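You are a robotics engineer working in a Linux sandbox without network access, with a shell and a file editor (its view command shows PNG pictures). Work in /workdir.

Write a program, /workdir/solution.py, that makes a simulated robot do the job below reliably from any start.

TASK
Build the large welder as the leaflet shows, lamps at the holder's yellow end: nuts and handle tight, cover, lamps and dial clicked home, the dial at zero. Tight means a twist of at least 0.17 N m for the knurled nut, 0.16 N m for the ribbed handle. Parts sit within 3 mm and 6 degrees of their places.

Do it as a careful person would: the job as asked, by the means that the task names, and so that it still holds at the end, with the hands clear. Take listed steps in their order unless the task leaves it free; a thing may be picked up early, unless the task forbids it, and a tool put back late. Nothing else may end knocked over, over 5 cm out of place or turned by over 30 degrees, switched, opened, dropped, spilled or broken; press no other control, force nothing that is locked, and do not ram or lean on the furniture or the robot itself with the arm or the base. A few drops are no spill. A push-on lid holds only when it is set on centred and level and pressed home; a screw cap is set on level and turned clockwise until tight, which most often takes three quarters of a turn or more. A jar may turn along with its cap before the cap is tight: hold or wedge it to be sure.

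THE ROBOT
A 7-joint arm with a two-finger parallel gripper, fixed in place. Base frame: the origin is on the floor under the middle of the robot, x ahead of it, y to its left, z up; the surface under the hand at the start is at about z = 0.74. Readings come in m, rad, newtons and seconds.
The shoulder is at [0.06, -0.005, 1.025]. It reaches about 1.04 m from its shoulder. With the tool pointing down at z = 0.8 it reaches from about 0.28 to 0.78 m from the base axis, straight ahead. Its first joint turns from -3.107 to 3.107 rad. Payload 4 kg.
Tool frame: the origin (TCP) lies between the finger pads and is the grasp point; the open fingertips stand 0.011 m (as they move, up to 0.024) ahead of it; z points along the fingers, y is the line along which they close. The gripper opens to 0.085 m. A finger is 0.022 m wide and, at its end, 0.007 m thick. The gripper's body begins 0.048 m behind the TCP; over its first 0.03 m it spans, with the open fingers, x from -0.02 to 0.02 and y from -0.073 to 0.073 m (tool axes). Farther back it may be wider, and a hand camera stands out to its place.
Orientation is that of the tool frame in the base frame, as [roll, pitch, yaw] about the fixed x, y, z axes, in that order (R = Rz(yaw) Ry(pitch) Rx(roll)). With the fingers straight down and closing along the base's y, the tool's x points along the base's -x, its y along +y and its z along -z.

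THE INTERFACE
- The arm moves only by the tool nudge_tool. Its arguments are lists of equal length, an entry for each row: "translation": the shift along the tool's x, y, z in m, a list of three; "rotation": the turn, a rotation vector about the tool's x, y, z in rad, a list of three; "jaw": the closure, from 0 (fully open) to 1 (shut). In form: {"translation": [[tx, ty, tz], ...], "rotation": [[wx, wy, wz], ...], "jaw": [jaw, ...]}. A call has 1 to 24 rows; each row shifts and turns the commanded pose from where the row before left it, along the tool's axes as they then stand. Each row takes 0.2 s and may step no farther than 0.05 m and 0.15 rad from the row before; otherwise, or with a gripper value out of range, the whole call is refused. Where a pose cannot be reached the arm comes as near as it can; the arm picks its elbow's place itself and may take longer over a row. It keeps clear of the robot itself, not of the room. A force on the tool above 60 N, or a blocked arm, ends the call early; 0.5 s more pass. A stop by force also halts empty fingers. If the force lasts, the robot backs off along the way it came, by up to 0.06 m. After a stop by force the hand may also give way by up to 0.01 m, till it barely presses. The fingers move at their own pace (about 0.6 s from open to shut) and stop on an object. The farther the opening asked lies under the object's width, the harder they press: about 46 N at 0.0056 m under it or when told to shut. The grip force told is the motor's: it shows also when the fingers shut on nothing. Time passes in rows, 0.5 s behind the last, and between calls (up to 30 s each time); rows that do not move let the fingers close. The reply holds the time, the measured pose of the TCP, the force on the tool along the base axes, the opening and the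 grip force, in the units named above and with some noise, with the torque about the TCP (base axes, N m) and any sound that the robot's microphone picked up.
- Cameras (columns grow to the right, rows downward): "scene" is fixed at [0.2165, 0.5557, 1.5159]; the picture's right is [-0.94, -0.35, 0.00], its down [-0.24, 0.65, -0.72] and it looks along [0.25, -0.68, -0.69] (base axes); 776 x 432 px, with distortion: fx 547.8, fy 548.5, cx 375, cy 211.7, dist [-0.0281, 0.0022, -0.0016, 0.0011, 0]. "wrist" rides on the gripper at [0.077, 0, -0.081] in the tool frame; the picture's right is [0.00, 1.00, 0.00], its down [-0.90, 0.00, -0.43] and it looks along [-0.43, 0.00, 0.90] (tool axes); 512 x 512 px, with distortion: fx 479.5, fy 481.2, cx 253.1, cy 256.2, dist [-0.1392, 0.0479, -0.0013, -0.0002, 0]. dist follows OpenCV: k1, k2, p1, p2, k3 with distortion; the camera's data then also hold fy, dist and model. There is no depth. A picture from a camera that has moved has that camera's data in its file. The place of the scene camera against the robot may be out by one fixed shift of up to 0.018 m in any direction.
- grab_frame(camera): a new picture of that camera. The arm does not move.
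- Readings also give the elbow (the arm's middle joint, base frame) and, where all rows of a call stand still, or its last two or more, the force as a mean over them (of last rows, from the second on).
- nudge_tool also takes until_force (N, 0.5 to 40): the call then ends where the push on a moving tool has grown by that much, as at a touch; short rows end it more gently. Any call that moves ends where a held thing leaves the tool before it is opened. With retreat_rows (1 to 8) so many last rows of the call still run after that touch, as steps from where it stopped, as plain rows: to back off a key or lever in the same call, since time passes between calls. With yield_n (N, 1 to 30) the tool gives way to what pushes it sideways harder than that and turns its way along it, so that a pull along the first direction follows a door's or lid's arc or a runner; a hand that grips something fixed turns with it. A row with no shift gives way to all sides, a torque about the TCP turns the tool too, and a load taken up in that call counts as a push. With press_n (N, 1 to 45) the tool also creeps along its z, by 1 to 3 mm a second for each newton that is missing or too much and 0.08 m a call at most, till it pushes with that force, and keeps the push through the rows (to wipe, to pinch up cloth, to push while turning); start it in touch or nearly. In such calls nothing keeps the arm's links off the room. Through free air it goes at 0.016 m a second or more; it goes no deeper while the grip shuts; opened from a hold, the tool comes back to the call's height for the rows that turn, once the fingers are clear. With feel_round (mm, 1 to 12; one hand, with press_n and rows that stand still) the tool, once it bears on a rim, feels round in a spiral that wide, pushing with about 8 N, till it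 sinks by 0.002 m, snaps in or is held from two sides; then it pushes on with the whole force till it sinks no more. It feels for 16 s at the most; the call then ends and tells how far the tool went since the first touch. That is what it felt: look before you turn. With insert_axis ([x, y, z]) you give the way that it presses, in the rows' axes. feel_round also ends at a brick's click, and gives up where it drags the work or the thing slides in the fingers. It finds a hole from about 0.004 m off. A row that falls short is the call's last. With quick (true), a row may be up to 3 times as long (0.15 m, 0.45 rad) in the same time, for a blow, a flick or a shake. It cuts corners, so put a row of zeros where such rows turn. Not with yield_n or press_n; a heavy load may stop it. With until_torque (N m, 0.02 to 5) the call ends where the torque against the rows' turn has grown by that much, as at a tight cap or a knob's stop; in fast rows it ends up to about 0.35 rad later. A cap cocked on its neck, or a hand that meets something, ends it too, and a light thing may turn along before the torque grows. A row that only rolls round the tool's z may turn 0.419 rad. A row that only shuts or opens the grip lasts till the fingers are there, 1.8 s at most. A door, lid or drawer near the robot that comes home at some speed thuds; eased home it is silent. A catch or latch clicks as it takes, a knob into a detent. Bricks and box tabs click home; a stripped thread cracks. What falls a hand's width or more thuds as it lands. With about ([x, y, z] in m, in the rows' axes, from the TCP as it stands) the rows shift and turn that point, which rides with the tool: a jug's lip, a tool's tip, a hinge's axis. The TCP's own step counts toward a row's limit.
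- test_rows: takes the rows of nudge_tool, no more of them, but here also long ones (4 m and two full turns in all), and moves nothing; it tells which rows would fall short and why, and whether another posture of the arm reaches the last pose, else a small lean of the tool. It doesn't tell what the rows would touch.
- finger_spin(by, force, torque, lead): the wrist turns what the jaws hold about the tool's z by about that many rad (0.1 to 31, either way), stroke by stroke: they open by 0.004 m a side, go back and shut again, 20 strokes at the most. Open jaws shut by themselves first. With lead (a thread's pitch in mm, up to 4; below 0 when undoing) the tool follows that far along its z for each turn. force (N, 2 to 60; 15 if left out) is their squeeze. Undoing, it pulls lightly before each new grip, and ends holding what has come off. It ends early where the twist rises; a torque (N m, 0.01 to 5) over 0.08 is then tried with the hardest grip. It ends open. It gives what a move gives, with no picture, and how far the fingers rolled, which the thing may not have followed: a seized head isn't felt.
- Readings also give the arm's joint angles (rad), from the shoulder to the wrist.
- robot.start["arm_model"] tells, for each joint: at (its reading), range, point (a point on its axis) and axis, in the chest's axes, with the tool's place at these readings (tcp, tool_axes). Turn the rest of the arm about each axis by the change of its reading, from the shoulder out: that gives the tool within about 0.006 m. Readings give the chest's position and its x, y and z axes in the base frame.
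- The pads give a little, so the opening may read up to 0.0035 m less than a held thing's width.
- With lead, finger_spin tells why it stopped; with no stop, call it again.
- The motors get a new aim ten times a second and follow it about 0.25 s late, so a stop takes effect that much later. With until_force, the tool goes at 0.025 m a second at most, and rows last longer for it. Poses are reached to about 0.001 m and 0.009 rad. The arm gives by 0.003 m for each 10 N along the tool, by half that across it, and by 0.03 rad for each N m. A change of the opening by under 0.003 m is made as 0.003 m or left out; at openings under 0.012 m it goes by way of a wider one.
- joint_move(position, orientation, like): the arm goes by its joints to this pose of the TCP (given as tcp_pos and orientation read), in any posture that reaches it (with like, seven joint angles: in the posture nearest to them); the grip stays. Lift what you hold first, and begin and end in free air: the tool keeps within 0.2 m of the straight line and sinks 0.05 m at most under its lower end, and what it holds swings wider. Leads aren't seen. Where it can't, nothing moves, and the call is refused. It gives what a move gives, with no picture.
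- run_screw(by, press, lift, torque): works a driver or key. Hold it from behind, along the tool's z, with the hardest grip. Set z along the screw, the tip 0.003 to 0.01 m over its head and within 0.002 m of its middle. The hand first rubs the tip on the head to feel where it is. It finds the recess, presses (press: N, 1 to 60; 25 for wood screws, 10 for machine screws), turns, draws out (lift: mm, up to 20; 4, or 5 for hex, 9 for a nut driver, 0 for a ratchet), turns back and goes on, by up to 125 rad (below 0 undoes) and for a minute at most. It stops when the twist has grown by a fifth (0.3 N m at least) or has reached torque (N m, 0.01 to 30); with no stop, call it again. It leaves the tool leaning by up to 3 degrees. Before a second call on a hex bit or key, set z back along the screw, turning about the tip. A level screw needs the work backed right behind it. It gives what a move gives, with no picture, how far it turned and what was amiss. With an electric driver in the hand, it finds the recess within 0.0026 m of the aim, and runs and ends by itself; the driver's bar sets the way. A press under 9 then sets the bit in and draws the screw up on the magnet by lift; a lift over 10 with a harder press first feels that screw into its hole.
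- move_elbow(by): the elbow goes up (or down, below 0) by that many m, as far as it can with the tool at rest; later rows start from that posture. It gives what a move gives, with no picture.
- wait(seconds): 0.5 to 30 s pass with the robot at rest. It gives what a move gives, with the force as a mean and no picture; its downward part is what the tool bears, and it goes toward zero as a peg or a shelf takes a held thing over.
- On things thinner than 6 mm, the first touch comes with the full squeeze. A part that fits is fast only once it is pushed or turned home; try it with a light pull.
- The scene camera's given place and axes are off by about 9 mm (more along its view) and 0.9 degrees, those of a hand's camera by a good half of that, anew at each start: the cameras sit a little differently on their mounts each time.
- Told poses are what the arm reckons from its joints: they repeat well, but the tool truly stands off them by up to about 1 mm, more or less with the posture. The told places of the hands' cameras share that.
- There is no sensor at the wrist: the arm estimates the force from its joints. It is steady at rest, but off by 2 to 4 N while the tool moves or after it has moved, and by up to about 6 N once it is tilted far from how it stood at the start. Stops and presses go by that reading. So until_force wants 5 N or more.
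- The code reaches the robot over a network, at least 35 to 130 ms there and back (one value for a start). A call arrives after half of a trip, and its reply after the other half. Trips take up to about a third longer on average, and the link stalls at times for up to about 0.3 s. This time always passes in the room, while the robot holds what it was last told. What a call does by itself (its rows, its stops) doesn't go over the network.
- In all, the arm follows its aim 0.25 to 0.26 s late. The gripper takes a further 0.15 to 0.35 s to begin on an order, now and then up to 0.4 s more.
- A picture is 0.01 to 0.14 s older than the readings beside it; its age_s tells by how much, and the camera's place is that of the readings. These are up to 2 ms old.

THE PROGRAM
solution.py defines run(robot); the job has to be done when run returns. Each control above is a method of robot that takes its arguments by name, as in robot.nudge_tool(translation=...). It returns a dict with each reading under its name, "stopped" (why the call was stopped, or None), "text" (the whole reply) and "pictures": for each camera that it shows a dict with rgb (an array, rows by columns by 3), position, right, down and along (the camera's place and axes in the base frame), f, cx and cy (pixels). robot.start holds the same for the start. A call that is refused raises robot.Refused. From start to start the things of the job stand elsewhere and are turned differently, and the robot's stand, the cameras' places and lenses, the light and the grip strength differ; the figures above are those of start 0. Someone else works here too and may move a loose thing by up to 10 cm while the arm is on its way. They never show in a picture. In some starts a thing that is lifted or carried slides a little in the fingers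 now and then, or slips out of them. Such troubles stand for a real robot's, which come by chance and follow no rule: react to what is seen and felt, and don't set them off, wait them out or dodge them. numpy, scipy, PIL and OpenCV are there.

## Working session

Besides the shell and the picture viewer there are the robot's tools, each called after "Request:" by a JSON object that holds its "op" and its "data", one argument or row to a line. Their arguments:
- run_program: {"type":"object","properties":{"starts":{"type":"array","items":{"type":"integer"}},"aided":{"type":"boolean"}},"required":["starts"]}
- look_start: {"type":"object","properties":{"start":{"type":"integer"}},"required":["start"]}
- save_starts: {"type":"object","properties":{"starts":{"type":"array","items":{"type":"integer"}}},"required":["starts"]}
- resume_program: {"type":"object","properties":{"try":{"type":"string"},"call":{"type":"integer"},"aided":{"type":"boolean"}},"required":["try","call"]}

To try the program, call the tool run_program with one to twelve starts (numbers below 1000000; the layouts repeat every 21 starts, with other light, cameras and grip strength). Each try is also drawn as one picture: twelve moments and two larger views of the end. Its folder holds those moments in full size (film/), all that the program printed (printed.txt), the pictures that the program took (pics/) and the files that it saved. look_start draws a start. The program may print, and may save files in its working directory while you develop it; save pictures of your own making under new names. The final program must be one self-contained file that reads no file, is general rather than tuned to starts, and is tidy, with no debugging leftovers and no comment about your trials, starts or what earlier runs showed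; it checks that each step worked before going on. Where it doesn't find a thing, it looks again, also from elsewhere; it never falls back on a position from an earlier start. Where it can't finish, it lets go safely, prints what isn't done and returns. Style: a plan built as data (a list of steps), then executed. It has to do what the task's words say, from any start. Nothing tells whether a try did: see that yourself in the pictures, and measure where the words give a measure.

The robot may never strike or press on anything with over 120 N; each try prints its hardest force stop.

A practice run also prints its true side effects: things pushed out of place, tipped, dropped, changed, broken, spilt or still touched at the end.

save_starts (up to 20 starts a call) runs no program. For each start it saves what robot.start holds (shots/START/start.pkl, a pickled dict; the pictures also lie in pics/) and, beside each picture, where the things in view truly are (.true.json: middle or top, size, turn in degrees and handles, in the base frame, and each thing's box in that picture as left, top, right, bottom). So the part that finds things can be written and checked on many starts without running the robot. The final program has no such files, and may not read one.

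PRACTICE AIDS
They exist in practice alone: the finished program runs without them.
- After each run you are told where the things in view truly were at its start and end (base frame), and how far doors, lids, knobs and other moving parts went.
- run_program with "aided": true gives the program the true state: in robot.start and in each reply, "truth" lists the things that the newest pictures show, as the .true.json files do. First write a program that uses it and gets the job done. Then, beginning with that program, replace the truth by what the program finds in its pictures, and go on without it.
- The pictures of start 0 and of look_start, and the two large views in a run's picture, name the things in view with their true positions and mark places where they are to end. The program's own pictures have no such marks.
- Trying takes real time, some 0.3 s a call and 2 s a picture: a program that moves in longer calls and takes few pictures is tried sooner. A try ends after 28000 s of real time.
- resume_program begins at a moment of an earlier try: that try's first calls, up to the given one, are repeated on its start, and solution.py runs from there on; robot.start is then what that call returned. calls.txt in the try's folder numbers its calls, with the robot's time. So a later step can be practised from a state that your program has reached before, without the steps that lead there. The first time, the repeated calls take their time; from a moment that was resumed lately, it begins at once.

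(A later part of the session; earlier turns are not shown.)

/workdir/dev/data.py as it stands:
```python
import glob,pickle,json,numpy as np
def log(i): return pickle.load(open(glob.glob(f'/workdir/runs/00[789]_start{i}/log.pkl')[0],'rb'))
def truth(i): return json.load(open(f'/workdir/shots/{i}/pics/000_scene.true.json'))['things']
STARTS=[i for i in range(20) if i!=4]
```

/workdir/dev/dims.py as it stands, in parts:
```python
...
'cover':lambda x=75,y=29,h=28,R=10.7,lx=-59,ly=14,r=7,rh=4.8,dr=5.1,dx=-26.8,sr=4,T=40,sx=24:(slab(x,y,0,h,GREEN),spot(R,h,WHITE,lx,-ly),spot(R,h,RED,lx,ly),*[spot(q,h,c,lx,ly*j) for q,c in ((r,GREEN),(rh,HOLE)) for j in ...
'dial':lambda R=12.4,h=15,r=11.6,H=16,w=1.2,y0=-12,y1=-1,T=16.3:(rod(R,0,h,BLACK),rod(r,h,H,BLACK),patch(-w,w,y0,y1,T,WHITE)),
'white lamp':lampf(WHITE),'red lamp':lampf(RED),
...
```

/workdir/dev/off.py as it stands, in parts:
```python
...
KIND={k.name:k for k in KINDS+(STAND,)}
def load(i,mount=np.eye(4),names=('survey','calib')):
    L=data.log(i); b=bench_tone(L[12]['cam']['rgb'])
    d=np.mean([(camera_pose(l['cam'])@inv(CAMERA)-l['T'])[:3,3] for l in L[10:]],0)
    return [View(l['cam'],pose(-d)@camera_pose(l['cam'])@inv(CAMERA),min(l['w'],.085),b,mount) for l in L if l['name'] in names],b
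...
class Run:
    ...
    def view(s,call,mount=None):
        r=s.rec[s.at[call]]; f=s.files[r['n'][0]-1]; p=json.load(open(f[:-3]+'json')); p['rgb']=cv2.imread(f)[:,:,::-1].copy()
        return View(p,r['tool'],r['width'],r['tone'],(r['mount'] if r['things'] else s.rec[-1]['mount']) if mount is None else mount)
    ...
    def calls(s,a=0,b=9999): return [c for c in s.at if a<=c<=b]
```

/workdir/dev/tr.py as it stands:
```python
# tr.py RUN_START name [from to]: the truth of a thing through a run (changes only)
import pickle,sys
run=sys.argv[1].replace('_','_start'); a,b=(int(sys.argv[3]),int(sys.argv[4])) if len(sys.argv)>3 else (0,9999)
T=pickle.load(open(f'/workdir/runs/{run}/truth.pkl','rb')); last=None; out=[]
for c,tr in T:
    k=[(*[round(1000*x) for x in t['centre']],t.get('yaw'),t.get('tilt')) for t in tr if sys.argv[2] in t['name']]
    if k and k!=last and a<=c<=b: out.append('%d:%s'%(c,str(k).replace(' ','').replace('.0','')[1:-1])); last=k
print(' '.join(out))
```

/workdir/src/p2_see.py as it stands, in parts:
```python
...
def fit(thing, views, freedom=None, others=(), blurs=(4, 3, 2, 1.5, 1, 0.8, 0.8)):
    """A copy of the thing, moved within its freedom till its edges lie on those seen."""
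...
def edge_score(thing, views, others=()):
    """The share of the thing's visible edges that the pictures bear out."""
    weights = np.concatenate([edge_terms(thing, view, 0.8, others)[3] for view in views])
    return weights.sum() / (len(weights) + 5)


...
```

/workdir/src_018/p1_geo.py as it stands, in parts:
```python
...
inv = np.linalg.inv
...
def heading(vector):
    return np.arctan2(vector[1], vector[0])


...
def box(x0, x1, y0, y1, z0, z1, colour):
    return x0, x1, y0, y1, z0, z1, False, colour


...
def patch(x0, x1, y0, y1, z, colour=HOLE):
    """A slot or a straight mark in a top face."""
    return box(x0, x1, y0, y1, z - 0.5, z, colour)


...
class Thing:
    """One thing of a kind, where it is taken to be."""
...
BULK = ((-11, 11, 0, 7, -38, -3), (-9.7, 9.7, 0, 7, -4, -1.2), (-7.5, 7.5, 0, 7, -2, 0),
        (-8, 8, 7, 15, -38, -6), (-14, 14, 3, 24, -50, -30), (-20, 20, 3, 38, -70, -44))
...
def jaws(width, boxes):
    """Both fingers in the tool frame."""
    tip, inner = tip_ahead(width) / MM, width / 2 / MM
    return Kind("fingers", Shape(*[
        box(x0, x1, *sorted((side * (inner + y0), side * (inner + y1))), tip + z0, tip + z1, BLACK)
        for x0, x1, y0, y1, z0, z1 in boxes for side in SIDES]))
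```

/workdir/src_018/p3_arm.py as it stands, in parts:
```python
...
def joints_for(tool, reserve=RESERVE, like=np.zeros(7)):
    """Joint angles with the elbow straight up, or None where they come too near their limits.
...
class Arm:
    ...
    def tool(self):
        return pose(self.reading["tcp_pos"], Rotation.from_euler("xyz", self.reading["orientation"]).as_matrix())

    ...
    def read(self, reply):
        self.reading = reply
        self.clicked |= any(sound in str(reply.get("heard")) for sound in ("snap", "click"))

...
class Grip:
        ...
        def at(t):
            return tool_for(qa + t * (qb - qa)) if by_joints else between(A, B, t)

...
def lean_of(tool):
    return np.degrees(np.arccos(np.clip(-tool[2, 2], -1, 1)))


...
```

View /workdir/view/a.png

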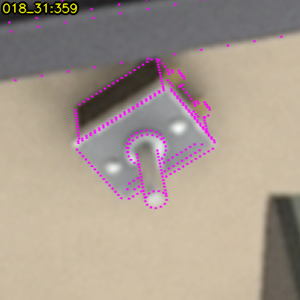

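```bash
cd /workdir/dev; export OMP_NUM_THREADS=1 OPENBLAS_NUM_THREADS=1; grep " == " ../runs/018_start31/log.txt | cut -c1-110; python3 s.py 018 31 "second nut" 1; grep -c "out of reach" ../runs/018_*/log.txt ../runs/01[567]_*/log.txt | grep -v ":0"; sed -n 335,366p ../runs/018_start31/calls.txt | cut -c1-200
```

```text
  46   53 == plate cpu 30 [-0.27, 0.59, 0.16, 1.44, -0.16, 1.15, -1.13]
  71  118 == probe cpu 33 [-0.31, 0.81, -0.19, 0.96, 0.17, 1.54, 0.15]
  96  155 == first heater cpu 34 [-0.3, 0.77, -0.13, 1.14, 0.12, 1.4, 0.18]
 122  198 == second heater cpu 40 [-0.25, 0.78, -0.03, 1.12, 0.06, 1.4, 0.22]
 147  242 == first ceramic spacer cpu 49 [-0.26, 0.78, -0.04, 1.12, 0.07, 1.4, 0.21]
 172  282 == second ceramic spacer cpu 52 [-0.3, 0.74, -0.12, 1.16, 0.12, 1.39, 0.18]
 197  322 == heat shield cpu 55 [-0.32, 0.75, -0.14, 1.16, 0.13, 1.4, 0.17]
 221  359 == first short spacer cpu 57 [-0.18, 0.73, 0.12, 1.17, -0.03, 1.4, 0.29]
 245  398 == second short spacer cpu 59 [-0.18, 0.71, 0.14, 1.15, -0.04, 1.43, 0.3]
 269  432 == flange cpu 61 [-0.19, 0.71, 0.11, 1.16, -0.03, 1.42, 0.28]
 294  472 == first nut cpu 64 [-0.33, 0.72, -0.17, 1.11, 0.14, 1.47, 0.17]
 322  681 == second nut cpu 66 [-0.18, 0.7, 0.13, 1.11, -0.04, 1.48, 0.29]
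 350  888 == thermostat cpu 68 [-0.42, 0.74, -0.37, 1.1, -2.88, -1.5, -3.06]
 322 == second nut cpu 66 [-0.18, 0.7, 0.13, 1.11, -0.04, 1.48, 0.29]
 326 seen knurled nut (518.8 -319.8 746.0) yaw 0.0 lean 0.0 s 0.81 [-0.2 -1.4 0.0 | 0 0 0] 
 328 last 0.98 e0.74 [0.1 -0.3 0.0 | 0 0 0] lean 0
 331 gripped 20.8/21.8 48N [0.2 0.3 -0.1 | 1 2 1]
 332 hand [-0.5 0.2 -0.0 e 0.64
 335 hand [0.5 0.2 -0.9 e 0.73
 335 base [-0.0 0.0 0.0 | 0 -0 -0] arm [0.2 0.1 -0.3 | -0 -1 0]
 337 hand [0.3 0.2 -0.4 e 0.74
 337 base [0.0 0.0 0.0 | -0 -0 0] arm [0.3 -0.2 -0.2 | -0 -1 1]
 340 down 6.6 [-0.1 -0.3 6.6 | -0 -2 -1] [-2.1 0.6 1. ]
 342 spin 17.977 0.8969 [0.28, -0.04, -0.18]
 343 spin 16.057 0.8961 [0.09, 0.06, -0.19]
 344 spin 3.648 the twist at the wrist rose to the torque asked for 0.8965 [-0.07, 0.02, -0.09]
 344 t: 880.0 | tcp_pos: [0.5495, -0.1956, 0.8965] | orientation: [3.14, -0.002, 1.332] | wrist_force: [-0.5, 0.8, 0.7] | mean force: [-0.53, 0.73, 0.
 350 rebase plate [0.0 0.0 0.0 | -0 -0 -0]
 350 rebase flange [-0.5 -1.3 0.0 | 0 0 -13]
 350 check [75.8 77.7] [1.2 -1.3 -0.0 | 0 0 -0]
../runs/018_start31/log.txt:18
335 703.4 s grab_frame
336 705.1 s nudge_tool
337 705.2 s grab_frame
338 706.6 s nudge_tool
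339 708.9 s nudge_tool
340 710.4 s nudge_tool
341 710.5 s grab_frame
342 774.3 s finger_spin
343 845.1 s finger_spin
344 880.0 s finger_spin
345 881.0 s nudge_tool
346 883.0 s nudge_tool
347 886.2 s nudge_tool
348 886.3 s grab_frame
349 888.4 s nudge_tool
350 888.5 s grab_frame
351 890.1 s nudge_tool
352 891.1 s nudge_tool
353 891.1 s grab_frame
354 892.0 s nudge_tool
355 893.0 s nudge_tool
356 893.1 s grab_frame
357 899.2 s nudge_tool
358 900.2 s nudge_tool
359 900.3 s grab_frame
360 901.1 s nudge_tool
361 903.3 s nudge_tool
362 904.7 s nudge_tool
363 906.1 s nudge_tool
364 908.1 s nudge_tool
365 909.1 s nudge_tool
366 911.6 s nudge_tool
```

```bash
cd /workdir/dev; export OMP_NUM_THREADS=1 OPENBLAS_NUM_THREADS=1; ls ../runs/018_start31 | tr '\n' ' ' | cut -c1-400; echo; f=$(ls ../runs/018_start31/pics/*wrist.json | tail -1); cat $f | tr -d ' \n' | cut -c1-500; echo; sed -n 322,335p ../runs/018_start31/calls.txt | tr '\n' ';'; python3 - <<'E'
from off import *
r=Run('018_start31')
for c in r.calls(320,360):
    T=r.rec[r.at[c]]['tool']; q=joints_for(T,0)
    print(c,T[:3,3],np.degrees(heading(T[:3,0])).round(),lean_of(T).round(),q)
E
```

```text
calls.txt film film.png log.txt pics printed.txt rec.pkl solution.py state_122.pkl state_147.pkl state_172.pkl state_197.pkl state_221.pkl state_245.pkl state_269.pkl state_294.pkl state_322.pkl state_350.pkl state_46.pkl state_71.pkl state_96.pkl truth.pkl 

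{"position":[0.6361,-0.1858,1.2336],"right":[-0.2641,-0.9479,0.1784],"down":[-0.8006,0.3185,0.5074],"along":[-0.5378,-0.0089,-0.8431],"f":479.5,"cx":253.1,"cy":256.2,"fy":481.2,"dist":[-0.1392,0.0479,-0.0013,-0.0002,0],"model":"radial","age_s":0.099}

322 680.9 s grab_frame;323 687.1 s nudge_tool;324 687.2 s grab_frame;325 691.4 s nudge_tool;326 691.4 s grab_frame;327 693.9 s nudge_tool;328 694.0 s grab_frame;329 695.2 s nudge_tool;330 697.4 s nudge_tool;331 698.8 s nudge_tool;332 698.9 s grab_frame;333 700.7 s nudge_tool;334 703.3 s nudge_tool;335 703.4 s grab_frame;320 [ 0.52 -0.14  0.96] 0.0 26.0 [-0.41  0.25  0.    1.98 -0.36  0.53  0.69]
322 [ 0.57 -0.14  0.97] 0.0 9.0 [-0.24  0.7   0.    1.11  0.04  1.48  0.24]
324 [ 0.47 -0.29  0.8 ] -30.0 43.0 [-0.68  0.73  0.    2.35  0.17 -0.68 -0.01]
326 [ 0.53 -0.32  0.82] -30.0 9.0 [-0.6   0.93  0.    1.14  0.01  1.22  0.07]
328 [ 0.52 -0.32  0.81] -30.0 0.0 [-0.61  0.82  0.    1.39 -0.    0.93  0.09]
332 [ 0.52 -0.32  0.77] -30.0 0.0 [-0.61  0.89  0.    1.42 -0.    0.83  0.09]
335 [ 0.55 -0.2   0.92] -15.0 0.0 [-0.38  0.62  0.    1.4  -0.    1.12  0.11]
337 [ 0.55 -0.2   0.91] -15.0 0.0 [-0.38  0.63  0.    1.41 -0.    1.1   0.11]
341 [ 0.55 -0.2   0.9 ] -15.0 0.0 [-0.38  0.64  0.    1.43 -0.    1.06  0.12]
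348 [ 0.51 -0.14  0.96] 0.0 25.0 [-0.41  0.25  0.    1.98 -0.35  0.53  0.68]
350 [ 0.57 -0.14  0.97] 0.0 9.0 [-0.25  0.7   0.    1.11  0.03  1.48  0.24]
353 [ 0.56 -0.14  0.97] -8.0 9.0 [-0.23  0.64  0.    1.22  0.09  1.4   0.08]
356 [ 0.56 -0.15  0.97] -8.0 9.0 [-0.24  0.65  0.    1.2   0.09  1.42  0.08]
359 [ 0.55 -0.15  0.97] -9.0 9.0 [-0.24  0.65  0.    1.21  0.09  1.42  0.07]
```

```bash
cd /workdir/dev; export OMP_NUM_THREADS=1 OPENBLAS_NUM_THREADS=1; python3 - <<'E'
from off import *
for d in sorted(glob.glob('/workdir/runs/018_*')):
    rec=pickle.load(open(d+'/rec.pkl','rb')); out=[]
    for q in rec:
        j=joints_for(q['tool'],0)
        if j is None: out.append('%d:None'%q['n'][1])
        elif j[5]<0.25 or abs(j[4])>1.6: out.append('%d:%.1f/%.2f%s'%(q['n'][1],j[4],j[5],'L' if q['load'] else ''))
    print(d[-2:],len(rec),' '.join(out))
E
```

```text
21 229 4:-0.1/0.09 6:-0.0/0.16 14:-0.0/0.22 48:0.0/0.23 65:0.0/-0.05 132:0.3/-0.59 155:1.1/0.08 180:0.4/0.25 205:-1.0/0.02 278:-0.2/-0.12 326:0.8/-0.09 366:0.2/0.19L 372:-0.4/-0.18 428:-0.2/-0.08 617:-0.0/-0.42 626:0.5/-0.31L 632:0.0/0.06 651:0.1/0.18
22 307 4:-0.0/0.14 6:-0.0/0.13 26:-0.0/0.18 121:0.2/0.23 146:0.8/0.08 171:0.8/0.13 178:0.8/0.13 182:2.1/0.10 261:0.6/-0.49 264:-0.0/0.22 266:-0.1/0.05 286:-0.0/0.10 303:-0.0/0.22 305:0.0/0.06 325:-0.0/0.10 411:-0.0/-0.52 420:0.1/0.23L 426:-0.3/-0.13 573:-1.7/0.82 584:0.9/-0.26L 586:0.8/-0.28L 590:0.7/-0.35L 664:-0.0/0.21 666:0.1/0.05 686:0.0/0.10 720:-0.0/-0.13 773:-0.0/-0.16 825:-0.0/-0.40 841:0.2/0.19
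23 184 4:-0.0/0.18 6:0.0/0.07 14:-0.0/0.25 26:0.0/0.17 99:-0.0/0.22 224:1.8/0.08 250:-0.0/-0.40 265:-0.4/0.16L 299:-0.0/-0.41 308:-0.2/0.22L 314:0.5/-0.15 370:-1.2/0.11
26 234 4:0.0/0.18 6:0.1/0.07 26:-0.0/0.15 148:0.0/0.14 150:0.1/0.12 170:0.0/0.19 209:0.1/0.18 311:-1.7/0.90 334:0.6/-0.13 444:-1.8/0.74 477:0.8/-0.67 567:0.0/0.24 584:-0.0/-0.17 634:0.0/-0.68 636:0.9/-0.18 640:-2.1/0.16L 644:1.8/0.72L 650:-0.3/0.19
28 188 4:-0.0/0.11 6:-0.0/0.19 26:-0.0/0.23 97:0.2/0.21 122:0.2/0.19 223:-1.5/0.09 289:0.0/0.23 348:0.0/-0.53
30 242 4:0.0/0.13 6:0.0/0.11 14:-0.0/0.22 26:-0.0/0.23 48:0.0/0.23 65:-0.0/0.24 131:-0.1/0.06 158:-0.4/-0.62 181:1.2/0.06 384:0.1/0.11 625:0.4/0.23L 668:-0.0/-0.50 678:-0.1/0.23L 684:-0.0/0.05 703:-0.4/0.20
31 142 4:0.0/0.04 6:0.0/0.23 73:0.5/0.14 247:-0.9/0.11 324:0.2/-0.68
33 156 6:0.0/0.08 8:-0.0/0.18 26:0.1/0.04 28:0.0/0.23 96:0.5/0.19 146:-1.0/-0.16 248:-0.0/-0.49 296:0.0/-0.61 305:0.3/0.25L 311:0.4/-0.13
36 228 4:-0.0/0.13 6:-0.0/0.14 26:-0.0/0.22 123:0.1/0.18 150:-0.5/-0.62 173:0.1/0.08 181:0.9/0.08 235:-0.7/0.12 259:-0.2/0.05 308:0.1/0.13 463:-0.0/-0.50 544:-0.7/0.01 548:-1.0/-0.72 552:-0.9/-0.73L 557:-1.6/0.77L 563:0.0/-0.16 618:-0.0/-0.56 633:0.0/0.09 651:0.2/0.20
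37 229 4:0.0/0.20 6:0.0/0.06 26:-0.0/0.14 231:-1.1/0.10 255:-0.4/0.07 305:-0.0/-0.36 314:0.5/-0.33L 320:-0.2/-0.13 348:-0.0/0.21 464:-1.8/0.71 481:1.9/0.20 617:-0.0/-0.27 632:0.0/0.07 651:0.3/0.20
38 189 6:-0.0/0.04 8:0.0/0.20 14:0.0/0.24 26:-0.1/0.06 72:0.1/0.10 98:-0.4/-0.55 146:2.0/0.06 172:0.6/-0.15 295:0.0/-0.57 304:0.1/0.20L 366:0.5/0.11 471:-1.9/0.69
39 227 4:-0.0/0.15 6:0.0/0.10 14:0.0/0.21 26:-0.0/0.21 124:0.6/0.18 151:-0.3/-0.32 176:0.2/-0.52 323:-0.7/0.14 360:-0.7/0.17L
```

```bash
cd /workdir/dev; export OMP_NUM_THREADS=1 OPENBLAS_NUM_THREADS=1; python3 s.py 018 33 thermostat 1 | head -32; python3 tr.py 018_33 thermostat 360 420; for s in 21 22 23 26 28 30 36 37 38 39; do echo "-- $s"; python3 s.py 018 $s thermostat 2 | grep -E "==|down|FELT|check|STOP" | cut -c1-90; done
```

```text
 365 == thermostat cpu 66 [-0.39, 0.95, -0.05, 0.61, 0.1, 1.73, 0.36]
 369 seen thermostat (719.2 -275.4 761.5) yaw 101.0 lean 0.0 s 0.60 [0.1 0.4 2.5 | 0 0 -12] [59.4 30.1 50.5 27.7]
 371 last 1.22 e0.77 [-0.6 1.1 0.0 | 0 0 1] lean 0
 374 gripped 22.6/23.0 47N [0.1 -0.4 -0.1 | 4 0 -1]
 375 hand [0.3 0.1 -0.0 e 0.74
 379 hand [0.1 0.1 -0.1 e 0.76
 379 base [0.0 -0.2 0.0 | -0 -0 -0] arm [-0.1 -0.6 -0.6 | -1 0 -3]
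 381 hand [-0.1 0.1 0.1 e 0.75
 381 base [-0.2 -0.2 0.0 | -0 -0 -0] arm [-0.2 -0.3 -0.1 | 3 -3 2]
 383 down 1.2 [0.5 -0.2 1.2 | -5 -4 3] [ 1.6 -2.8 4.9]
 390 rebase plate [-0.0 0.1 0.0 | 0 0 -1]
 390 rebase flange [0.2 -0.1 0.0 | 0 0 -1]
 390 check [78.3 74.9] [-0.1 0.2 3.6 | 0 0 6]
 390 TROUBLE the thermostat isn't in its place
 395 seen thermostat (599.9 -212.5 889.8) yaw -88.4 lean 0.0 s 0.74 [-0.1 0.4 -0.1 | 0 0 -3] [15.2 8.4 13.6 8.7]
 399 rebase plate [0.1 -0.0 0.0 | -0 -0 1]
 399 rebase flange [0.1 0.0 0.0 | 0 -0 -1]
 399 check [78.4 75.3] [-0.1 0.2 3.8 | 0 0 6]
 399 TROUBLE the thermostat isn't in its place
 404 seen thermostat (600.0 -212.3 889.6) yaw -88.3 lean 0.0 s 0.67 [-0.3 0.7 -0.6 | -0 0 -2] [14. 8.4 13.8 8.4]
 408 rebase plate [-0.1 0.1 0.0 | 0 0 -2]
 408 rebase flange [-0.4 -0.1 0.0 | 0 -0 3]
 408 check [80.1 75.9] [-0.1 0.4 3.9 | -0 -0 -0]
 408 TROUBLE the thermostat isn't in its place
 413 seen thermostat (599.8 -212.5 890.1) yaw -88.4 lean 0.0 s 0.75 [-0.1 0.4 -0.1 | -0 -0 1] [15.4 9.5 14.5 9.1]
 417 rebase plate [-0.1 0.0 0.0 | 0 -0 -0]
 417 rebase flange [0.3 0.1 0.0 | -0 -0 -1]
 417 check [80.9 76.1] [-0.1 0.3 3.8 | 0 0 4]
 417 TROUBLE the thermostat isn't in its place
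 418 END cpu 94
360:(718,-276,759,101,0) 374:(719,-276,760,101,0) 376:(718,-276,788,101,0) 377:(623,-224,907,-115,1) 378:(599,-213,905,-89,0) 380:(599,-212,897,-88,0) 382:(599,-213,894,-88,0) 383:(599,-213,888,-88,0)
-- 21
 398 == thermostat cpu 98 [-0.15, 0.81, -0.01, 0.9, 0.03, 1.59, 0.14]
 416 down 3.1 [0.6 0.3 3.1 | 4 -8 -1] [-1.2 -1.2 8.8]
 418 FELT [-0.2 -0.8 0.2 | 6 -5 17] [0.1 2.8 7.3] 
 426 check [85.4 79. ] [0.3 -0.4 0.6 | -0 -0 25]
 426 == cooler cpu 102 [-0.18, 0.83, -0.11, 0.78, 0.1, 1.68, 0.11]
 443 down 0.0 [-0.1 -0.3 0.0 | 0 -2 -6] [-0.7 0.3 4.7]
 450 check [89.7 83.5] [-0.1 0.0 0.4 | 0 0 -2]
-- 22
 480 == thermostat cpu 120 [-0.42, 0.79, -0.03, 0.94, 0.08, 1.55, 0.39]
 497 down 2.3 [0.6 0.1 2.3 | -2 -4 -5] [-1.4 -0.1 7. ]
 499 FELT [1.5 0.0 0.5 | -2 7 -7] [-2.9 -0.5 8.2] 
 507 check [79.6 73.8] [-0.0 0.3 0.4 | -0 0 -6]
 507 == cooler cpu 128 [-0.43, 0.81, -0.07, 0.84, 0.1, 1.64, 0.38]
 525 down 2.1 [0.9 -0.4 2.1 | -1 3 2] [-1.6 0.9 5.2]
 527 FELT [0.1 -0.3 2.0 | -1 -5 26] [-0.1 4.7 7.5] 
 535 check [87.2 80.5] [-0.0 -0.3 1.0 | 0 -0 15]
-- 23
 368 == thermostat cpu 70 [-0.22, 0.84, 0.02, 0.85, 0.02, 1.61, 0.24]
 388 down 3.3 [1.7 0.2 3.3 | 2 -7 -2] [-0.3 1.2 0.2]
 390 FELT [1.9 0.5 0.9 | -2 -14 6] [-0.8 0.2 4.5] 
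 398 check [69.9 77.2] [-0.4 0.5 1.9 | 0 -0 14]
 398 == cooler cpu 74 [-0.26, 0.86, -0.09, 0.74, 0.1, 1.7, 0.19]
 415 down 2.0 [0.4 -0.1 2.0 | 2 1 1] [-2.4 1.8 7.5]
 422 check [91.1 83.9] [-0.2 0.3 0.8 | 0 -0 1]
-- 26
 388 == thermostat cpu 95 [-0.32, 0.74, 0.02, 1.04, 0.04, 1.51, 0.33]
 406 down 2.6 [1.7 -0.5 2.6 | -2 -4 2] [-1.2 -1.6 6.1]
 408 FELT [2.6 -0.2 0.3 | -2 -6 -5] [-2.5 -3.6 7.5] 
 416 check [62.6 68.4] [-0.3 -0.1 0.9 | 0 -0 10]
 416 == cooler cpu 106 [-0.32, 0.75, 0.02, 0.94, 0.04, 1.6, 0.32]
 433 down 0.7 [0.5 -0.1 0.7 | 0 2 4] [ 0. -3. 5.4]
 440 check [80.7 75.1] [-0.9 0.4 0.8 | 0 -0 7]
-- 28
 394 == thermostat cpu 87 [-0.42, 0.79, -0.04, 0.94, 0.09, 1.55, 0.39]
 413 down 3.1 [2.4 -0.1 3.1 | 0 -14 -1] [ 0.2 -0.2 8.8]
 415 FELT [0.9 -0.3 -0.8 | 4 -2 -4] [-0.2 1. 7.6] 
 423 check [58.7 70.2] [0.2 -0.3 1.2 | -0 -0 17]
 423 == cooler cpu 97 [-0.44, 0.81, -0.1, 0.84, 0.13, 1.64, 0.36]
 440 down 2.6 [1.0 -0.4 2.6 | 2 -9 -1] [0.7 0.3 6.3]
 442 FELT [1.8 -0.1 1.8 | -4 -8 -13] [0.1 2.4 7.9] 
 450 check [78.7 71.4] [-7.9 0.5 0.9 | -0 -0 3133]
 473 down 7.6 [1.5 -2.6 7.6 | -9 -7 -1] [ 0.8 -0.3 0.5]
 475 FELT [-0.6 -3.9 2.8 | -19 -4 -1] [2.8 0.5 7.9] 
 485 down 4.3 [0.9 -1.2 4.3 | 5 -2 2] [ 0.7 -0.1 0.9]
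 487 FELT [-0.6 -6.0 1.2 | 48 -17 23] [-0.1 -3.3 9.2] 
 495 check [51.7 57. ] [3.9 0.1 3.3 | -0 -0 14]
 504 check [52.6 56.7] [4.0 0.0 2.7 | -0 -0 7]
 513 check [50.1 57. ] [3.9 0.2 3.5 | -0 -0 2]
-- 30
 382 == thermostat cpu 112 [-0.23, 0.84, -0.01, 0.84, 0.04, 1.61, 0.23]
 400 down 3.6 [0.9 0.1 3.6 | -0 4 -1] [ 1.2 1. -0.2]
 402 FELT [1.6 0.4 -0.7 | -7 8 6] [ 1.3 -0.6 7. ] 
 410 check [74.8 77.1] [-0.2 0.2 0.3 | 0 -0 16]
 410 == cooler cpu 117 [-0.23, 0.86, -0.03, 0.72, 0.06, 1.71, 0.22]
 428 down 5.0 [0.4 -0.2 5.0 | 9 4 4] [ 0.8 2. -0.1]
 430 FELT [0.5 -2.9 0.9 | -2 13 6] [0.6 0.6 5.9] 
 438 check [90. 82.7] [0.2 0.2 0.3 | -0 0 -2]
-- 36
 362 == thermostat cpu 75 [-0.21, 0.7, 0.08, 1.11, -0.01, 1.48, 0.27]
 381 down 4.2 [0.7 0.4 4.2 | 2 -1 1] [-1.5 0.4 1.4]
 383 STOP stopped in row 2: it sank and bears again, or is held from two sides; [1.9 2.4 -
 383 FELT [1.9 2.5 -0.7 | 2 -7 6] [ 0. -0.3 0.2] stopped in row 2: it sank and bears again
 390 check [80.3 76.5] [-0.3 -0.2 1.5 | 0 0 20]
 390 == cooler cpu 85 [-0.22, 0.7, 0.06, 1.03, 0.0, 1.55, 0.26]
 409 down 5.1 [3.1 -0.6 5.1 | 1 -20 9] [-1.8 1.2 -0.8]
 411 FELT [4.9 -0.1 4.8 | -0 -27 7] [-1.7 4.1 9.6] 
 420 down 1.0 [0.9 -0.0 1.0 | -2 -4 -2] [-2. 2.4 5.5]
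 427 check [82.9 81.2] [-1.1 0.2 1.4 | -0 -0 -3]
-- 37
 374 == thermostat cpu 79 [-0.41, 0.79, -0.0, 0.94, 0.06, 1.55, 0.4]
 394 down 2.6 [2.5 -0.0 2.6 | -2 -9 5] [-1.1 0.8 8.6]
 396 FELT [2.8 0.1 0.3 | -3 -1 1] [-4.5 -1.9 6.8] 
 404 check [80.9 76.9] [-0.5 0.3 0.5 | 0 -0 2]
 404 == cooler cpu 90 [-0.4, 0.8, 0.02, 0.85, 0.04, 1.63, 0.42]
 422 down 1.0 [0.2 0.1 1.0 | 2 2 5] [-1.9 -0.6 2.2]
 429 check [86.8 82.5] [-1.0 0.1 0.6 | 0 -0 3]
-- 38
 364 == thermostat cpu 77 [-0.32, 0.88, -0.05, 0.75, 0.08, 1.66, 0.29]
 382 down 2.8 [0.3 -0.3 2.8 | -5 -4 -2] [1.8 1.3 6.3]
 384 FELT [1.1 -0.2 -0.0 | 0 1 20] [ 1.2 -0.9 6.4] 
 392 check [76.4 74.2] [0.1 0.3 0.7 | 0 -0 17]
 392 == cooler cpu 82 [-0.32, 0.91, -0.05, 0.63, 0.08, 1.75, 0.29]
 411 down 6.1 [-0.1 -0.2 6.1 | 5 -0 3] [ 1.1 0.3 -2.1]
 413 FELT [-1.5 -2.8 2.2 | -16 5 9] [5. 3.7 6.5] 
 423 down 6.2 [0.1 0.4 6.2 | -1 -4 -5] [ 0.2 2. -0.3]
 425 FELT [-0.9 -2.2 2.0 | -7 -2 2] [2.7 5.8 5.2] 
 433 check [88.4 82. ] [0.1 -0.6 1.1 | -0 0 -0]
-- 39
 349 == thermostat cpu 84 [-0.22, 0.84, 0.02, 0.85, 0.02, 1.61, 0.23]
 368 down 3.7 [1.3 -0.2 3.7 | 5 -5 7] [-1.4 0.1 2.5]
 370 FELT [3.4 -0.2 1.3 | 3 -6 28] [0.2 1.4 8.7] 
 378 check [72.2 70.3] [-0.2 -0.1 0.7 | 0 -0 33]
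 378 == cooler cpu 95 [-0.22, 0.86, 0.01, 0.73, 0.02, 1.7, 0.23]
 396 down 1.3 [0.4 0.3 1.3 | -2 -2 0] [-0.5 3.3 5.6]
 403 check [83.3 75.4] [-7.0 0.4 0.9 | 0 -0 3137]
 424 down 3.2 [0.6 -2.1 3.2 | 3 2 -5] [-2.3 -0.7 16. ]
 426 FELT [1.1 -2.3 3.3 | -2 4 -17] [-3.3 0.2 8.6] 
 436 down 7.7 [0.4 -0.1 7.7 | 3 2 -0] [-0.5 2.6 1.2]
 438 FELT [1.1 0.0 7.6 | -2 -7 18] [0.3 2.4 6.7] 
 449 down 7.6 [0.1 -0.3 7.6 | 1 -3 1] [-1.4 -0.1 3.6]
 451 FELT [0.1 -0.4 7.3 | 5 -2 -35] [-2.1 3.1 9. ] 
 459 down -0.5 [-1.0 0.4 -0.5 | -1 4 -1] [-0.3 1.3 3. ]
 479 down 0.0 [0.3 -0.1 0.0 | 0 -4 3] [-0.5 2.1 6.2]
 486 check [79.1 71.9] [-7.4 0.1 -0.2 | -0 0 -3136]
 508 down 7.7 [1.8 -2.4 7.7 | -2 -9 1] [-1.8 2.3 -0.2]
 510 FELT [3.2 -2.4 7.5 | -5 -6 -20] [-3. -1.9 9.3] 
 520 down 7.1 [0.8 -0.0 7.1 | 5 -1 4] [-1.1 2.7 -0.1]
 522 FELT [0.7 -0.3 6.9 | 1 -9 16] [-1.2 1.7 8. ] 
 532 down 4.5 [0.5 -1.5 4.5 | 11 -1 1] [0. 2.1 0.4]
 534 FELT [1.0 -0.7 4.5 | 13 -8 -22] [-1.3 0.8 8.4] 
 542 down -0.4 [0.2 0.8 -0.4 | 5 -2 -3] [-1.8 4.1 3.4]
 562 down -0.3 [0.4 0.1 -0.3 | -4 -1 -5] [-1.1 0.9 5.1]
 569 check [84. 78.2] [-7.4 0.7 1.2 | 0 -0 3138]
 591 down 7.7 [0.9 -3.2 7.7 | 0 -13 1] [0. 2.4 0.4]
 593 FELT [-1.4 -4.4 2.6 | -29 -3 -18] [ 4.3 2.1 10.2] 
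 604 down 7.7 [1.8 -1.0 7.7 | -1 -11 2] [-3.6 0.7 17.8]
 606 FELT [-0.6 -3.3 6.2 | 11 -8 -26] [-1.3 1.6 9.1] 
 616 down 6.8 [2.2 -0.1 6.8 | -4 -9 2] [-1.1 2. 1.6]
 618 FELT [3.0 0.1 6.8 | -6 -2 -16] [-3.9 -1.5 8.3] 
 627 down 1.4 [0.3 -0.5 1.4 | -3 -2 2] [-1.5 3.3 5.5]
 647 down 0.1 [-0.3 -0.0 0.1 | -2 2 1] [-1.1 1.6 4.9]
 654 check [80.7 73.2] [-7.3 -0.1 0.8 | -0 0 -3134]
```

```bash
cd /workdir/dev; export OMP_NUM_THREADS=1 OPENBLAS_NUM_THREADS=1; python3 s.py 018 38 cooler 1 | head -16;python3 s.py 018 30 cooler 1 | head -14; python3 tr.py 018_38 cooler 390 440; python3 tr.py 018_30 cooler 410 440; python3 v.py 018_38:394,396,402,406,408,433 018_39:380,382,388,392,401,403 -k cooler -s 380 -n 4 -r
```

```text
 392 == cooler cpu 82 [-0.32, 0.91, -0.05, 0.63, 0.08, 1.75, 0.29]
 396 seen cooler (712.0 -213.5 747.9) yaw 78.2 lean 0.0 s 0.87 [-0.1 -0.2 0.7 | 0 0 2] [87.4 31.4 60.9 32.8]
 398 last 0.94 e0.76 [-0.1 0.1 0.0 | 0 0 -0] lean 0
 401 gripped 30.7/31.0 47N [0.2 0.2 -0.3 | -0 -2 -2]
 402 hand [0.4 -0.0 -0.0 e 0.71
 406 hand [0.7 -0.0 -1.4 e 0.70
 406 SLID? [1.3 -0.0 -2.5 | 0 27 0] e 0.74 was 0.71
 406 base [-0.1 -0.2 0.0 | -0 0 -0] arm [-0.2 -0.3 0.2 | 2 -2 1]
 408 hand [0.0 -0.1 -0.2 e 0.74
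 408 base [0.2 -0.1 0.0 | -0 0 1] arm [0.0 0.1 -0.1 | 3 -2 3]
 411 down 6.1 [-0.1 -0.2 6.1 | 5 -0 3] [ 1.1 0.3 -2.1]
 413 FELT [-1.5 -2.8 2.2 | -16 5 9] [5. 3.7 6.5] 
 418 hand [0.1 -0.0 0.3 e 0.67
 418 base [-0.1 -1.2 0.0 | -0 0 -6] wide arm [0.0 0.2 -0.3 | 1 0 -0]
 420 hand [0.2 -0.1 -0.1 e 0.70
 420 base [-0.1 -1.2 0.0 | -0 0 -6] wide arm [-0.1 -0.1 0.4 | 1 0 3]
 410 == cooler cpu 117 [-0.23, 0.86, -0.03, 0.72, 0.06, 1.71, 0.22]
 414 seen cooler (381.0 -360.8 748.0) yaw -119.9 lean 0.0 s 0.88 [0.2 -0.2 0.8 | 0 -0 2] [88.1 29.6 58.8 28.4]
 416 last 0.94 e0.76 [-0.2 -0.0 0.0 | 0 0 -3] lean 0
 419 gripped 30.8/31.0 41N [0.8 -0.0 -0.3 | -3 3 2]
 420 hand [-0.1 -0.1 0.0 e 0.72
 423 hand [0.8 -0.0 -1.5 e 0.77
 423 SLID? [0.6 -0.0 -1.6 | -0 -14 0] e 0.78 was 0.72
 423 base [-0.2 -0.1 0.0 | -0 0 -0] arm [-0.3 0.6 -0.5 | -0 -3 1]
 425 hand [0.2 0.0 -0.4 e 0.77
 425 base [-0.2 -0.0 0.0 | -0 0 -0] arm [-0.4 0.4 -0.1 | -0 -3 1]
 428 down 5.0 [0.4 -0.2 5.0 | 9 4 4] [ 0.8 2. -0.1]
 430 FELT [0.5 -2.9 0.9 | -2 13 6] [0.6 0.6 5.9] 
 438 rebase plate [0.0 -0.5 0.0 | 0 0 7]
 438 rebase flange [-0.5 -0.7 0.0 | 0 -0 -1]
390:(712,-214,748,78,0) 403:(711,-214,778,78,0) 404:(629,-211,894,-54,0) 405:(600,-207,893,-89,0) 406:(601,-207,893,-89,0) 407:(600,-205,882,-89,2) 409:(600,-205,878,-89,2) 410:(601,-205,877,-89,2) 411:(601,-205,877,-88,2) 413:(599,-208,874,-88,0) 415:(597,-210,880,-89,1) 417:(601,-205,890,-89,1) 419:(600,-207,883,-89,1) 421:(600,-206,878,-89,1) 422:(601,-206,878,-89,1) 425:(600,-209,873,-89,0)
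410:(380,-361,748,-120,0) 419:(381,-361,748,-120,0) 421:(380,-361,778,-120,0) 422:(600,-156,893,-90,0) 424:(600,-156,884,-90,0) 426:(600,-156,879,-90,0) 427:(600,-156,878,-90,0) 428:(600,-156,878,-90,1) 430:(600,-159,874,-89,1) 432:(600,-159,873,-89,0)Traceback (most recent call last):
  File "/workdir/dev/v.py", line 11, in <module>
    v=r.view(c); T=r.things(c,1)
  File "/workdir/dev/off.py", line 29, in view
    r=s.rec[s.at[call]]; f=s.files[r['n'][0]-1]; p=json.load(open(f[:-3]+'json')); p['rgb']=cv2.imread(f)[:,:,::-1].copy()
            ~~~~^^^^^^
KeyError: 392
```

View /workdir/view/a.png

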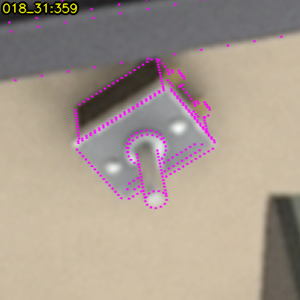

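```bash
cd /workdir/dev; export OMP_NUM_THREADS=1 OPENBLAS_NUM_THREADS=1; python3 v.py 018_38:394,396,402,406,408,433 018_39:380,382,388,391,401,403 -k cooler -s 380 -n 4 -r; cat > t47.py <<'E'
# in-hand fits: at the grasp and later, with the same freedom
from off import *
out=[]
for name in sys.argv[1:]:
    r=Run(name.replace('_','_start')); cur=None
    for j,q in enumerate(r.rec):
        if not q['load']: cur=None; continue
        n,P,sc,_=q['load'][0]; c=q['n'][1]
        if sc==0: cur=dict(run=name,kind=n,P=P,fits=[],call=c); out.append(cur)
        if cur is None or len(cur['fits'])>=3: continue
        v=r.view(c); tool=v.tool; held=Thing(KIND[n],tool@cur['P']); fingers=[Thing(jaws(round(v.width,3),BULK),tool)]
        ways=np.zeros((3,6)); ways[:,:3]=tool[:3,:3].T
        seen=fit(held,[v],ways*[[0.002],[0.0005],[0.002]],fingers)
        nxt=r.rec[min(j+1,len(r.rec)-1)]['load']
        cur['fits'].append(np.r_[(inv(tool)@seen.pose-cur['P'])[:3,3]*1000,edge_score(seen,[v],fingers),((nxt[0][1]-cur['P'])[:3,3]*1000 if nxt else [np.nan]*3)])
pickle.dump(out,open('/tmp/t47_%s.pkl'%sys.argv[1],'wb'))
E
(python3 t47.py 018_21 018_22 018_23 018_26 018_28 018_30 & python3 t47.py 018_31 018_33 018_36 018_37 018_38 018_39; wait); python3 - <<'E'
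import pickle,glob,numpy as np
np.set_printoptions(precision=1,suppress=True,linewidth=170)
L=[c for f in glob.glob('/tmp/t47_*.pkl') for c in pickle.load(open(f,'rb')) if len(c['fits'])>=3]
def st(a): a=np.array(a); return '%s±%s'%(np.nanmedian(a,0),np.nanpercentile(abs(a-np.nanmedian(a,0)),80,axis=0))
for k in dict.fromkeys(c['kind'] for c in L):
    F=np.array([c['fits'][:3] for c in L if c['kind']==k])
    print('%-17s'%k,len(F),'first',st(F[:,0,[0,2]]),'diff',st(F[:,2,[0,2]]-F[:,0,[0,2]]),'2-1',st(F[:,2,[0,2]]-F[:,1,[0,2]]),'used',st(F[:,2,[4,6]]))
E
```

```text
heating plate     12 first [ 0.2 -0.1]±[0.5 0.6] diff [ 0.1 -0.1]±[0.1 0.1] 2-1 [ 0. -0.]±[0.1 0.1] used [ 0.3 -0.2]±[0.7 0.9]
temperature probe 12 first [ 0.5 -0.6]±[1.2 1.3] diff [-0.3  0.4]±[0.5 0.7] 2-1 [ 0.1 -0.2]±[0.4 0.6] used [-0.  -0.2]±[0.5 0.4]
cartridge heater  24 first [-0.3  0.5]±[0.9 1.3] diff [ 0.2 -0.1]±[0.9 1.2] 2-1 [ 0. -0.]±[0.2 0.3] used [-0.4  0.5]±[0.5 0.9]
ceramic spacer    24 first [-0.4  0.4]±[0.4 0.9] diff [-0.3  0.3]±[0.3 0.4] 2-1 [-0.  0.]±[0.1 0.2] used [-0.6  0.5]±[0.4 0.8]
heat shield       12 first [-0.1  0.1]±[0.4 0.5] diff [-0.  0.]±[0.1 0.4] 2-1 [ 0. -0.]±[0.1 0.1] used [-0.   0.2]±[0.4 0.6]
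short spacer      24 first [-0.  0.]±[0.8 0.9] diff [-0.5  0.5]±[0.4 0.7] 2-1 [-0.  0.]±[0.1 0.2] used [-0.3  0.4]±[0.7 0.9]
mounting flange   12 first [-0.  -0.2]±[0.4 0.6] diff [0. 0.]±[0.1 0.5] 2-1 [0. 0.]±[0.1 0.1] used [-0.  -0.2]±[0.5 0.9]
knurled nut       24 first [ 0.3 -1. ]±[0.6 0.8] diff [-0.1  0.1]±[0.2 0.3] 2-1 [0. 0.]±[0.1 0.1] used [ 0.2 -0.7]±[0.5 0.6]
thermostat        11 first [-0.7  0.5]±[0.7 1. ] diff [ 0.3 -0.5]±[1.  1.3] 2-1 [-0.1  0.2]±[0.1 0.2] used [-0.3 -0.2]±[0.6 0.3]
cooler            17 first [ 0.6 -1.1]±[1.5 2.3] diff [ 0.2 -0.2]±[0.4 0.6] 2-1 [-0.   0.1]±[0.1 0.2] used [ 0.5 -1. ]±[0.8 1.5]
cover             8 first [ 0.2 -0.3]±[0.7 0.6] diff [-0.   0.1]±[0. 0.] 2-1 [-0.  0.]±[0.1 0.1] used [ 0.1 -0.2]±[0.7 0.6]
dial              8 first [ 0.4 -0.8]±[0.8 0.7] diff [-0.  -0.1]±[0.3 0.5] 2-1 [-0.  0.]±[0.3 0.6] used [ 0.4 -0.8]±[1.2 1.1]
white lamp        8 first [ 0.6 -0.7]±[0.6 0.5] diff [-1.3  2.1]±[1.4 2. ] 2-1 [ 0.1 -0.1]±[0.2 0.3] used [-0.1  0.7]±[1.1 0.6]
red lamp          6 first [ 0.7 -0.6]±[0.5 1. ] diff [ 0.3 -0.4]±[0.4 0.7] 2-1 [ 0.2 -0.3]±[0.5 0.8] used [ 0.5 -0.2]±[0.3 0.3]
handle            6 first [ 0.1 -0.2]±[0.6 0.7] diff [ 0.  -0.1]±[0.1 0.1] 2-1 [ 0.  -0.1]±[0.1 0.1] used [ 0.3 -0.5]±[0.8 0.6]
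```

View /workdir/view/a.png

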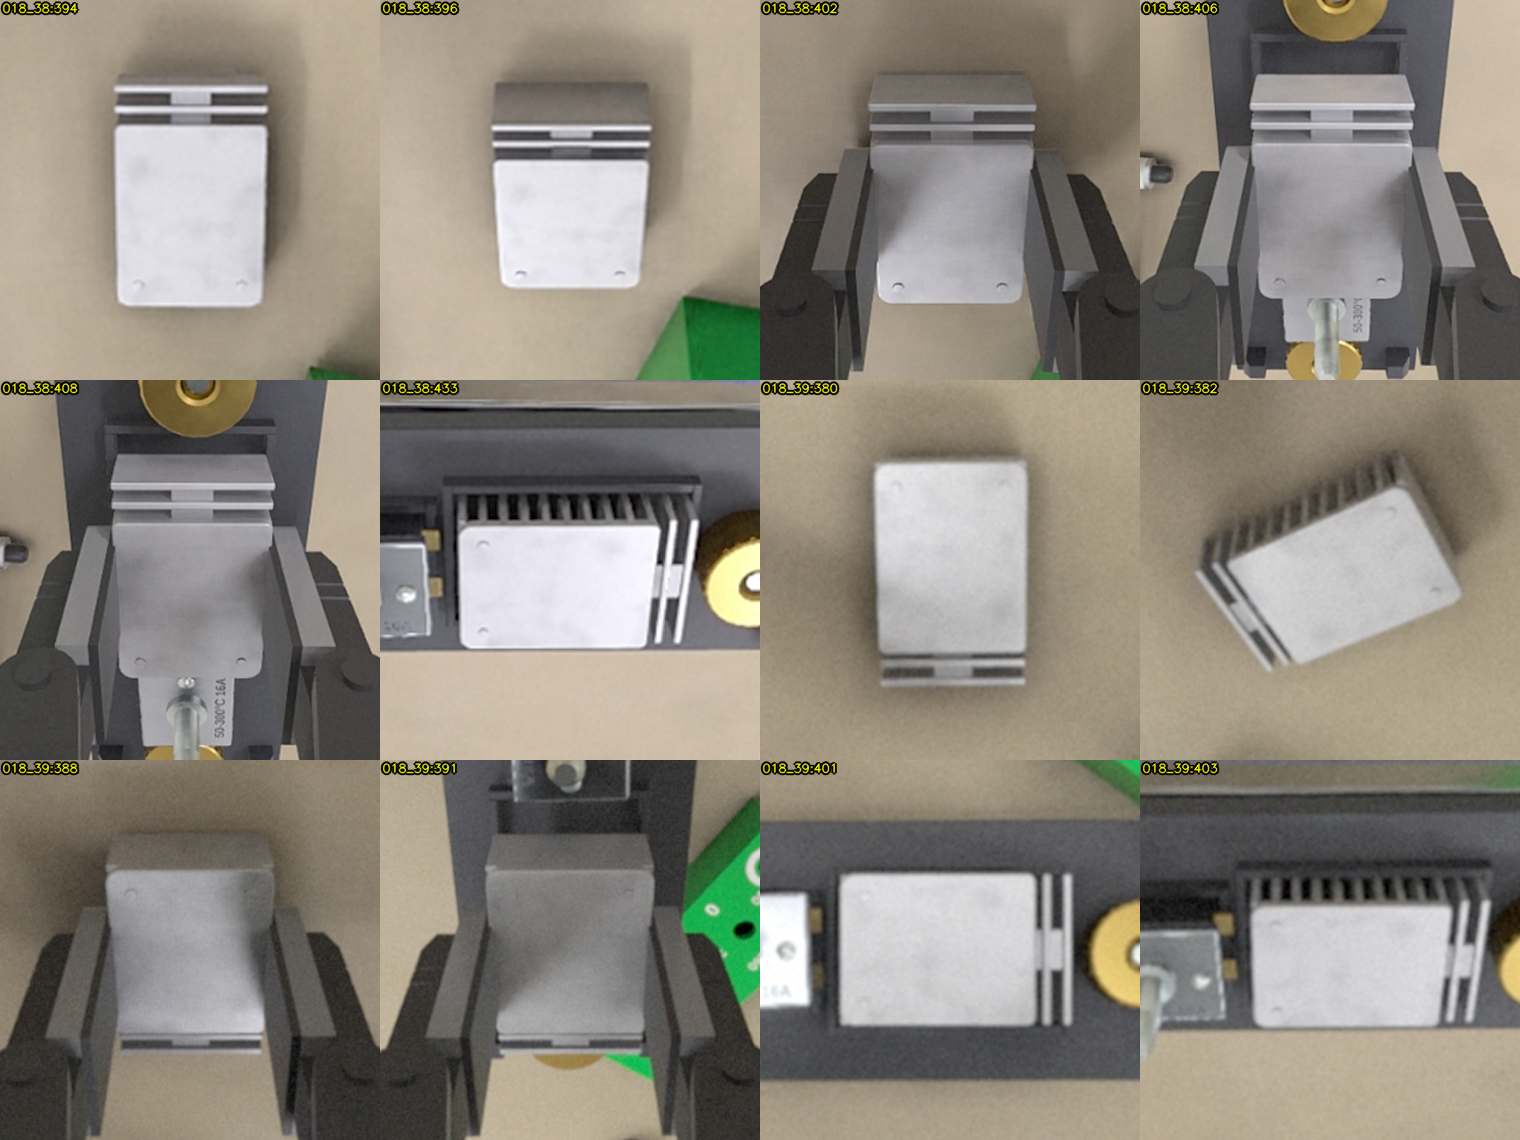

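```bash
cd /workdir/dev; export OMP_NUM_THREADS=1 OPENBLAS_NUM_THREADS=1; python3 - <<'E'
s=open('dims.py').read()
import re
s=re.sub(r"'cooler':lambda.*\n","'cooler':lambda x=23.6,y=15.5,h=13.9,p=16.2,H=14.6,f0=18.2,f1=22.3,w=1.3,sp=4.2,sh=13.5:(box(-x,p,-y,y,0,h,SHINY),box(-x,p,-y,y,h,H,GREY),box(p,f1,-sp,sp,0,sh,SHINY),*[box(f,f+w,-y,y,0,h,GREY) for f in (f0,f1)]),\n",s)
s=s.replace("patch(-w,w,y0,y1,T,WHITE)),","box(-w,w,y0,y1,T-.5,T,WHITE)),").replace("w=1.2,y0=-12,y1=-1,T=16.3","w=1.25,y0=-12,y1=-1,T=16.3")
open('dims.py','w').write(s)
E
(ONLY=dial python3 ba.py 018_21 018_22 018_23 018_26 018_30 018_36 018_37 018_38 2>&1 | tail -2 & ONLY=cooler python3 ba.py 018_21 018_22 018_23 018_26 018_30 018_36 018_37 018_38 2>&1 | tail -2; wait)
```

```text
dial 0.78 R=12.85 h=14.91 r=12.07 H=16.02 w=1.40 y0=-12.65 y1=-0.71 T=16.33
dial z 153.9+-0.7 held [-0.44 -0.04  0.6 ] [0.87 0.14 1.09]
cooler 0.78 x=23.60 y=15.54 h=13.54 p=16.50 H=14.16 f0=18.30 f1=22.45 w=1.49 sp=4.19 sh=12.94
cooler z 126.0+-0.5 held [ 0.39 -0.04 -0.78] [0.24 0.13 0.51]
```

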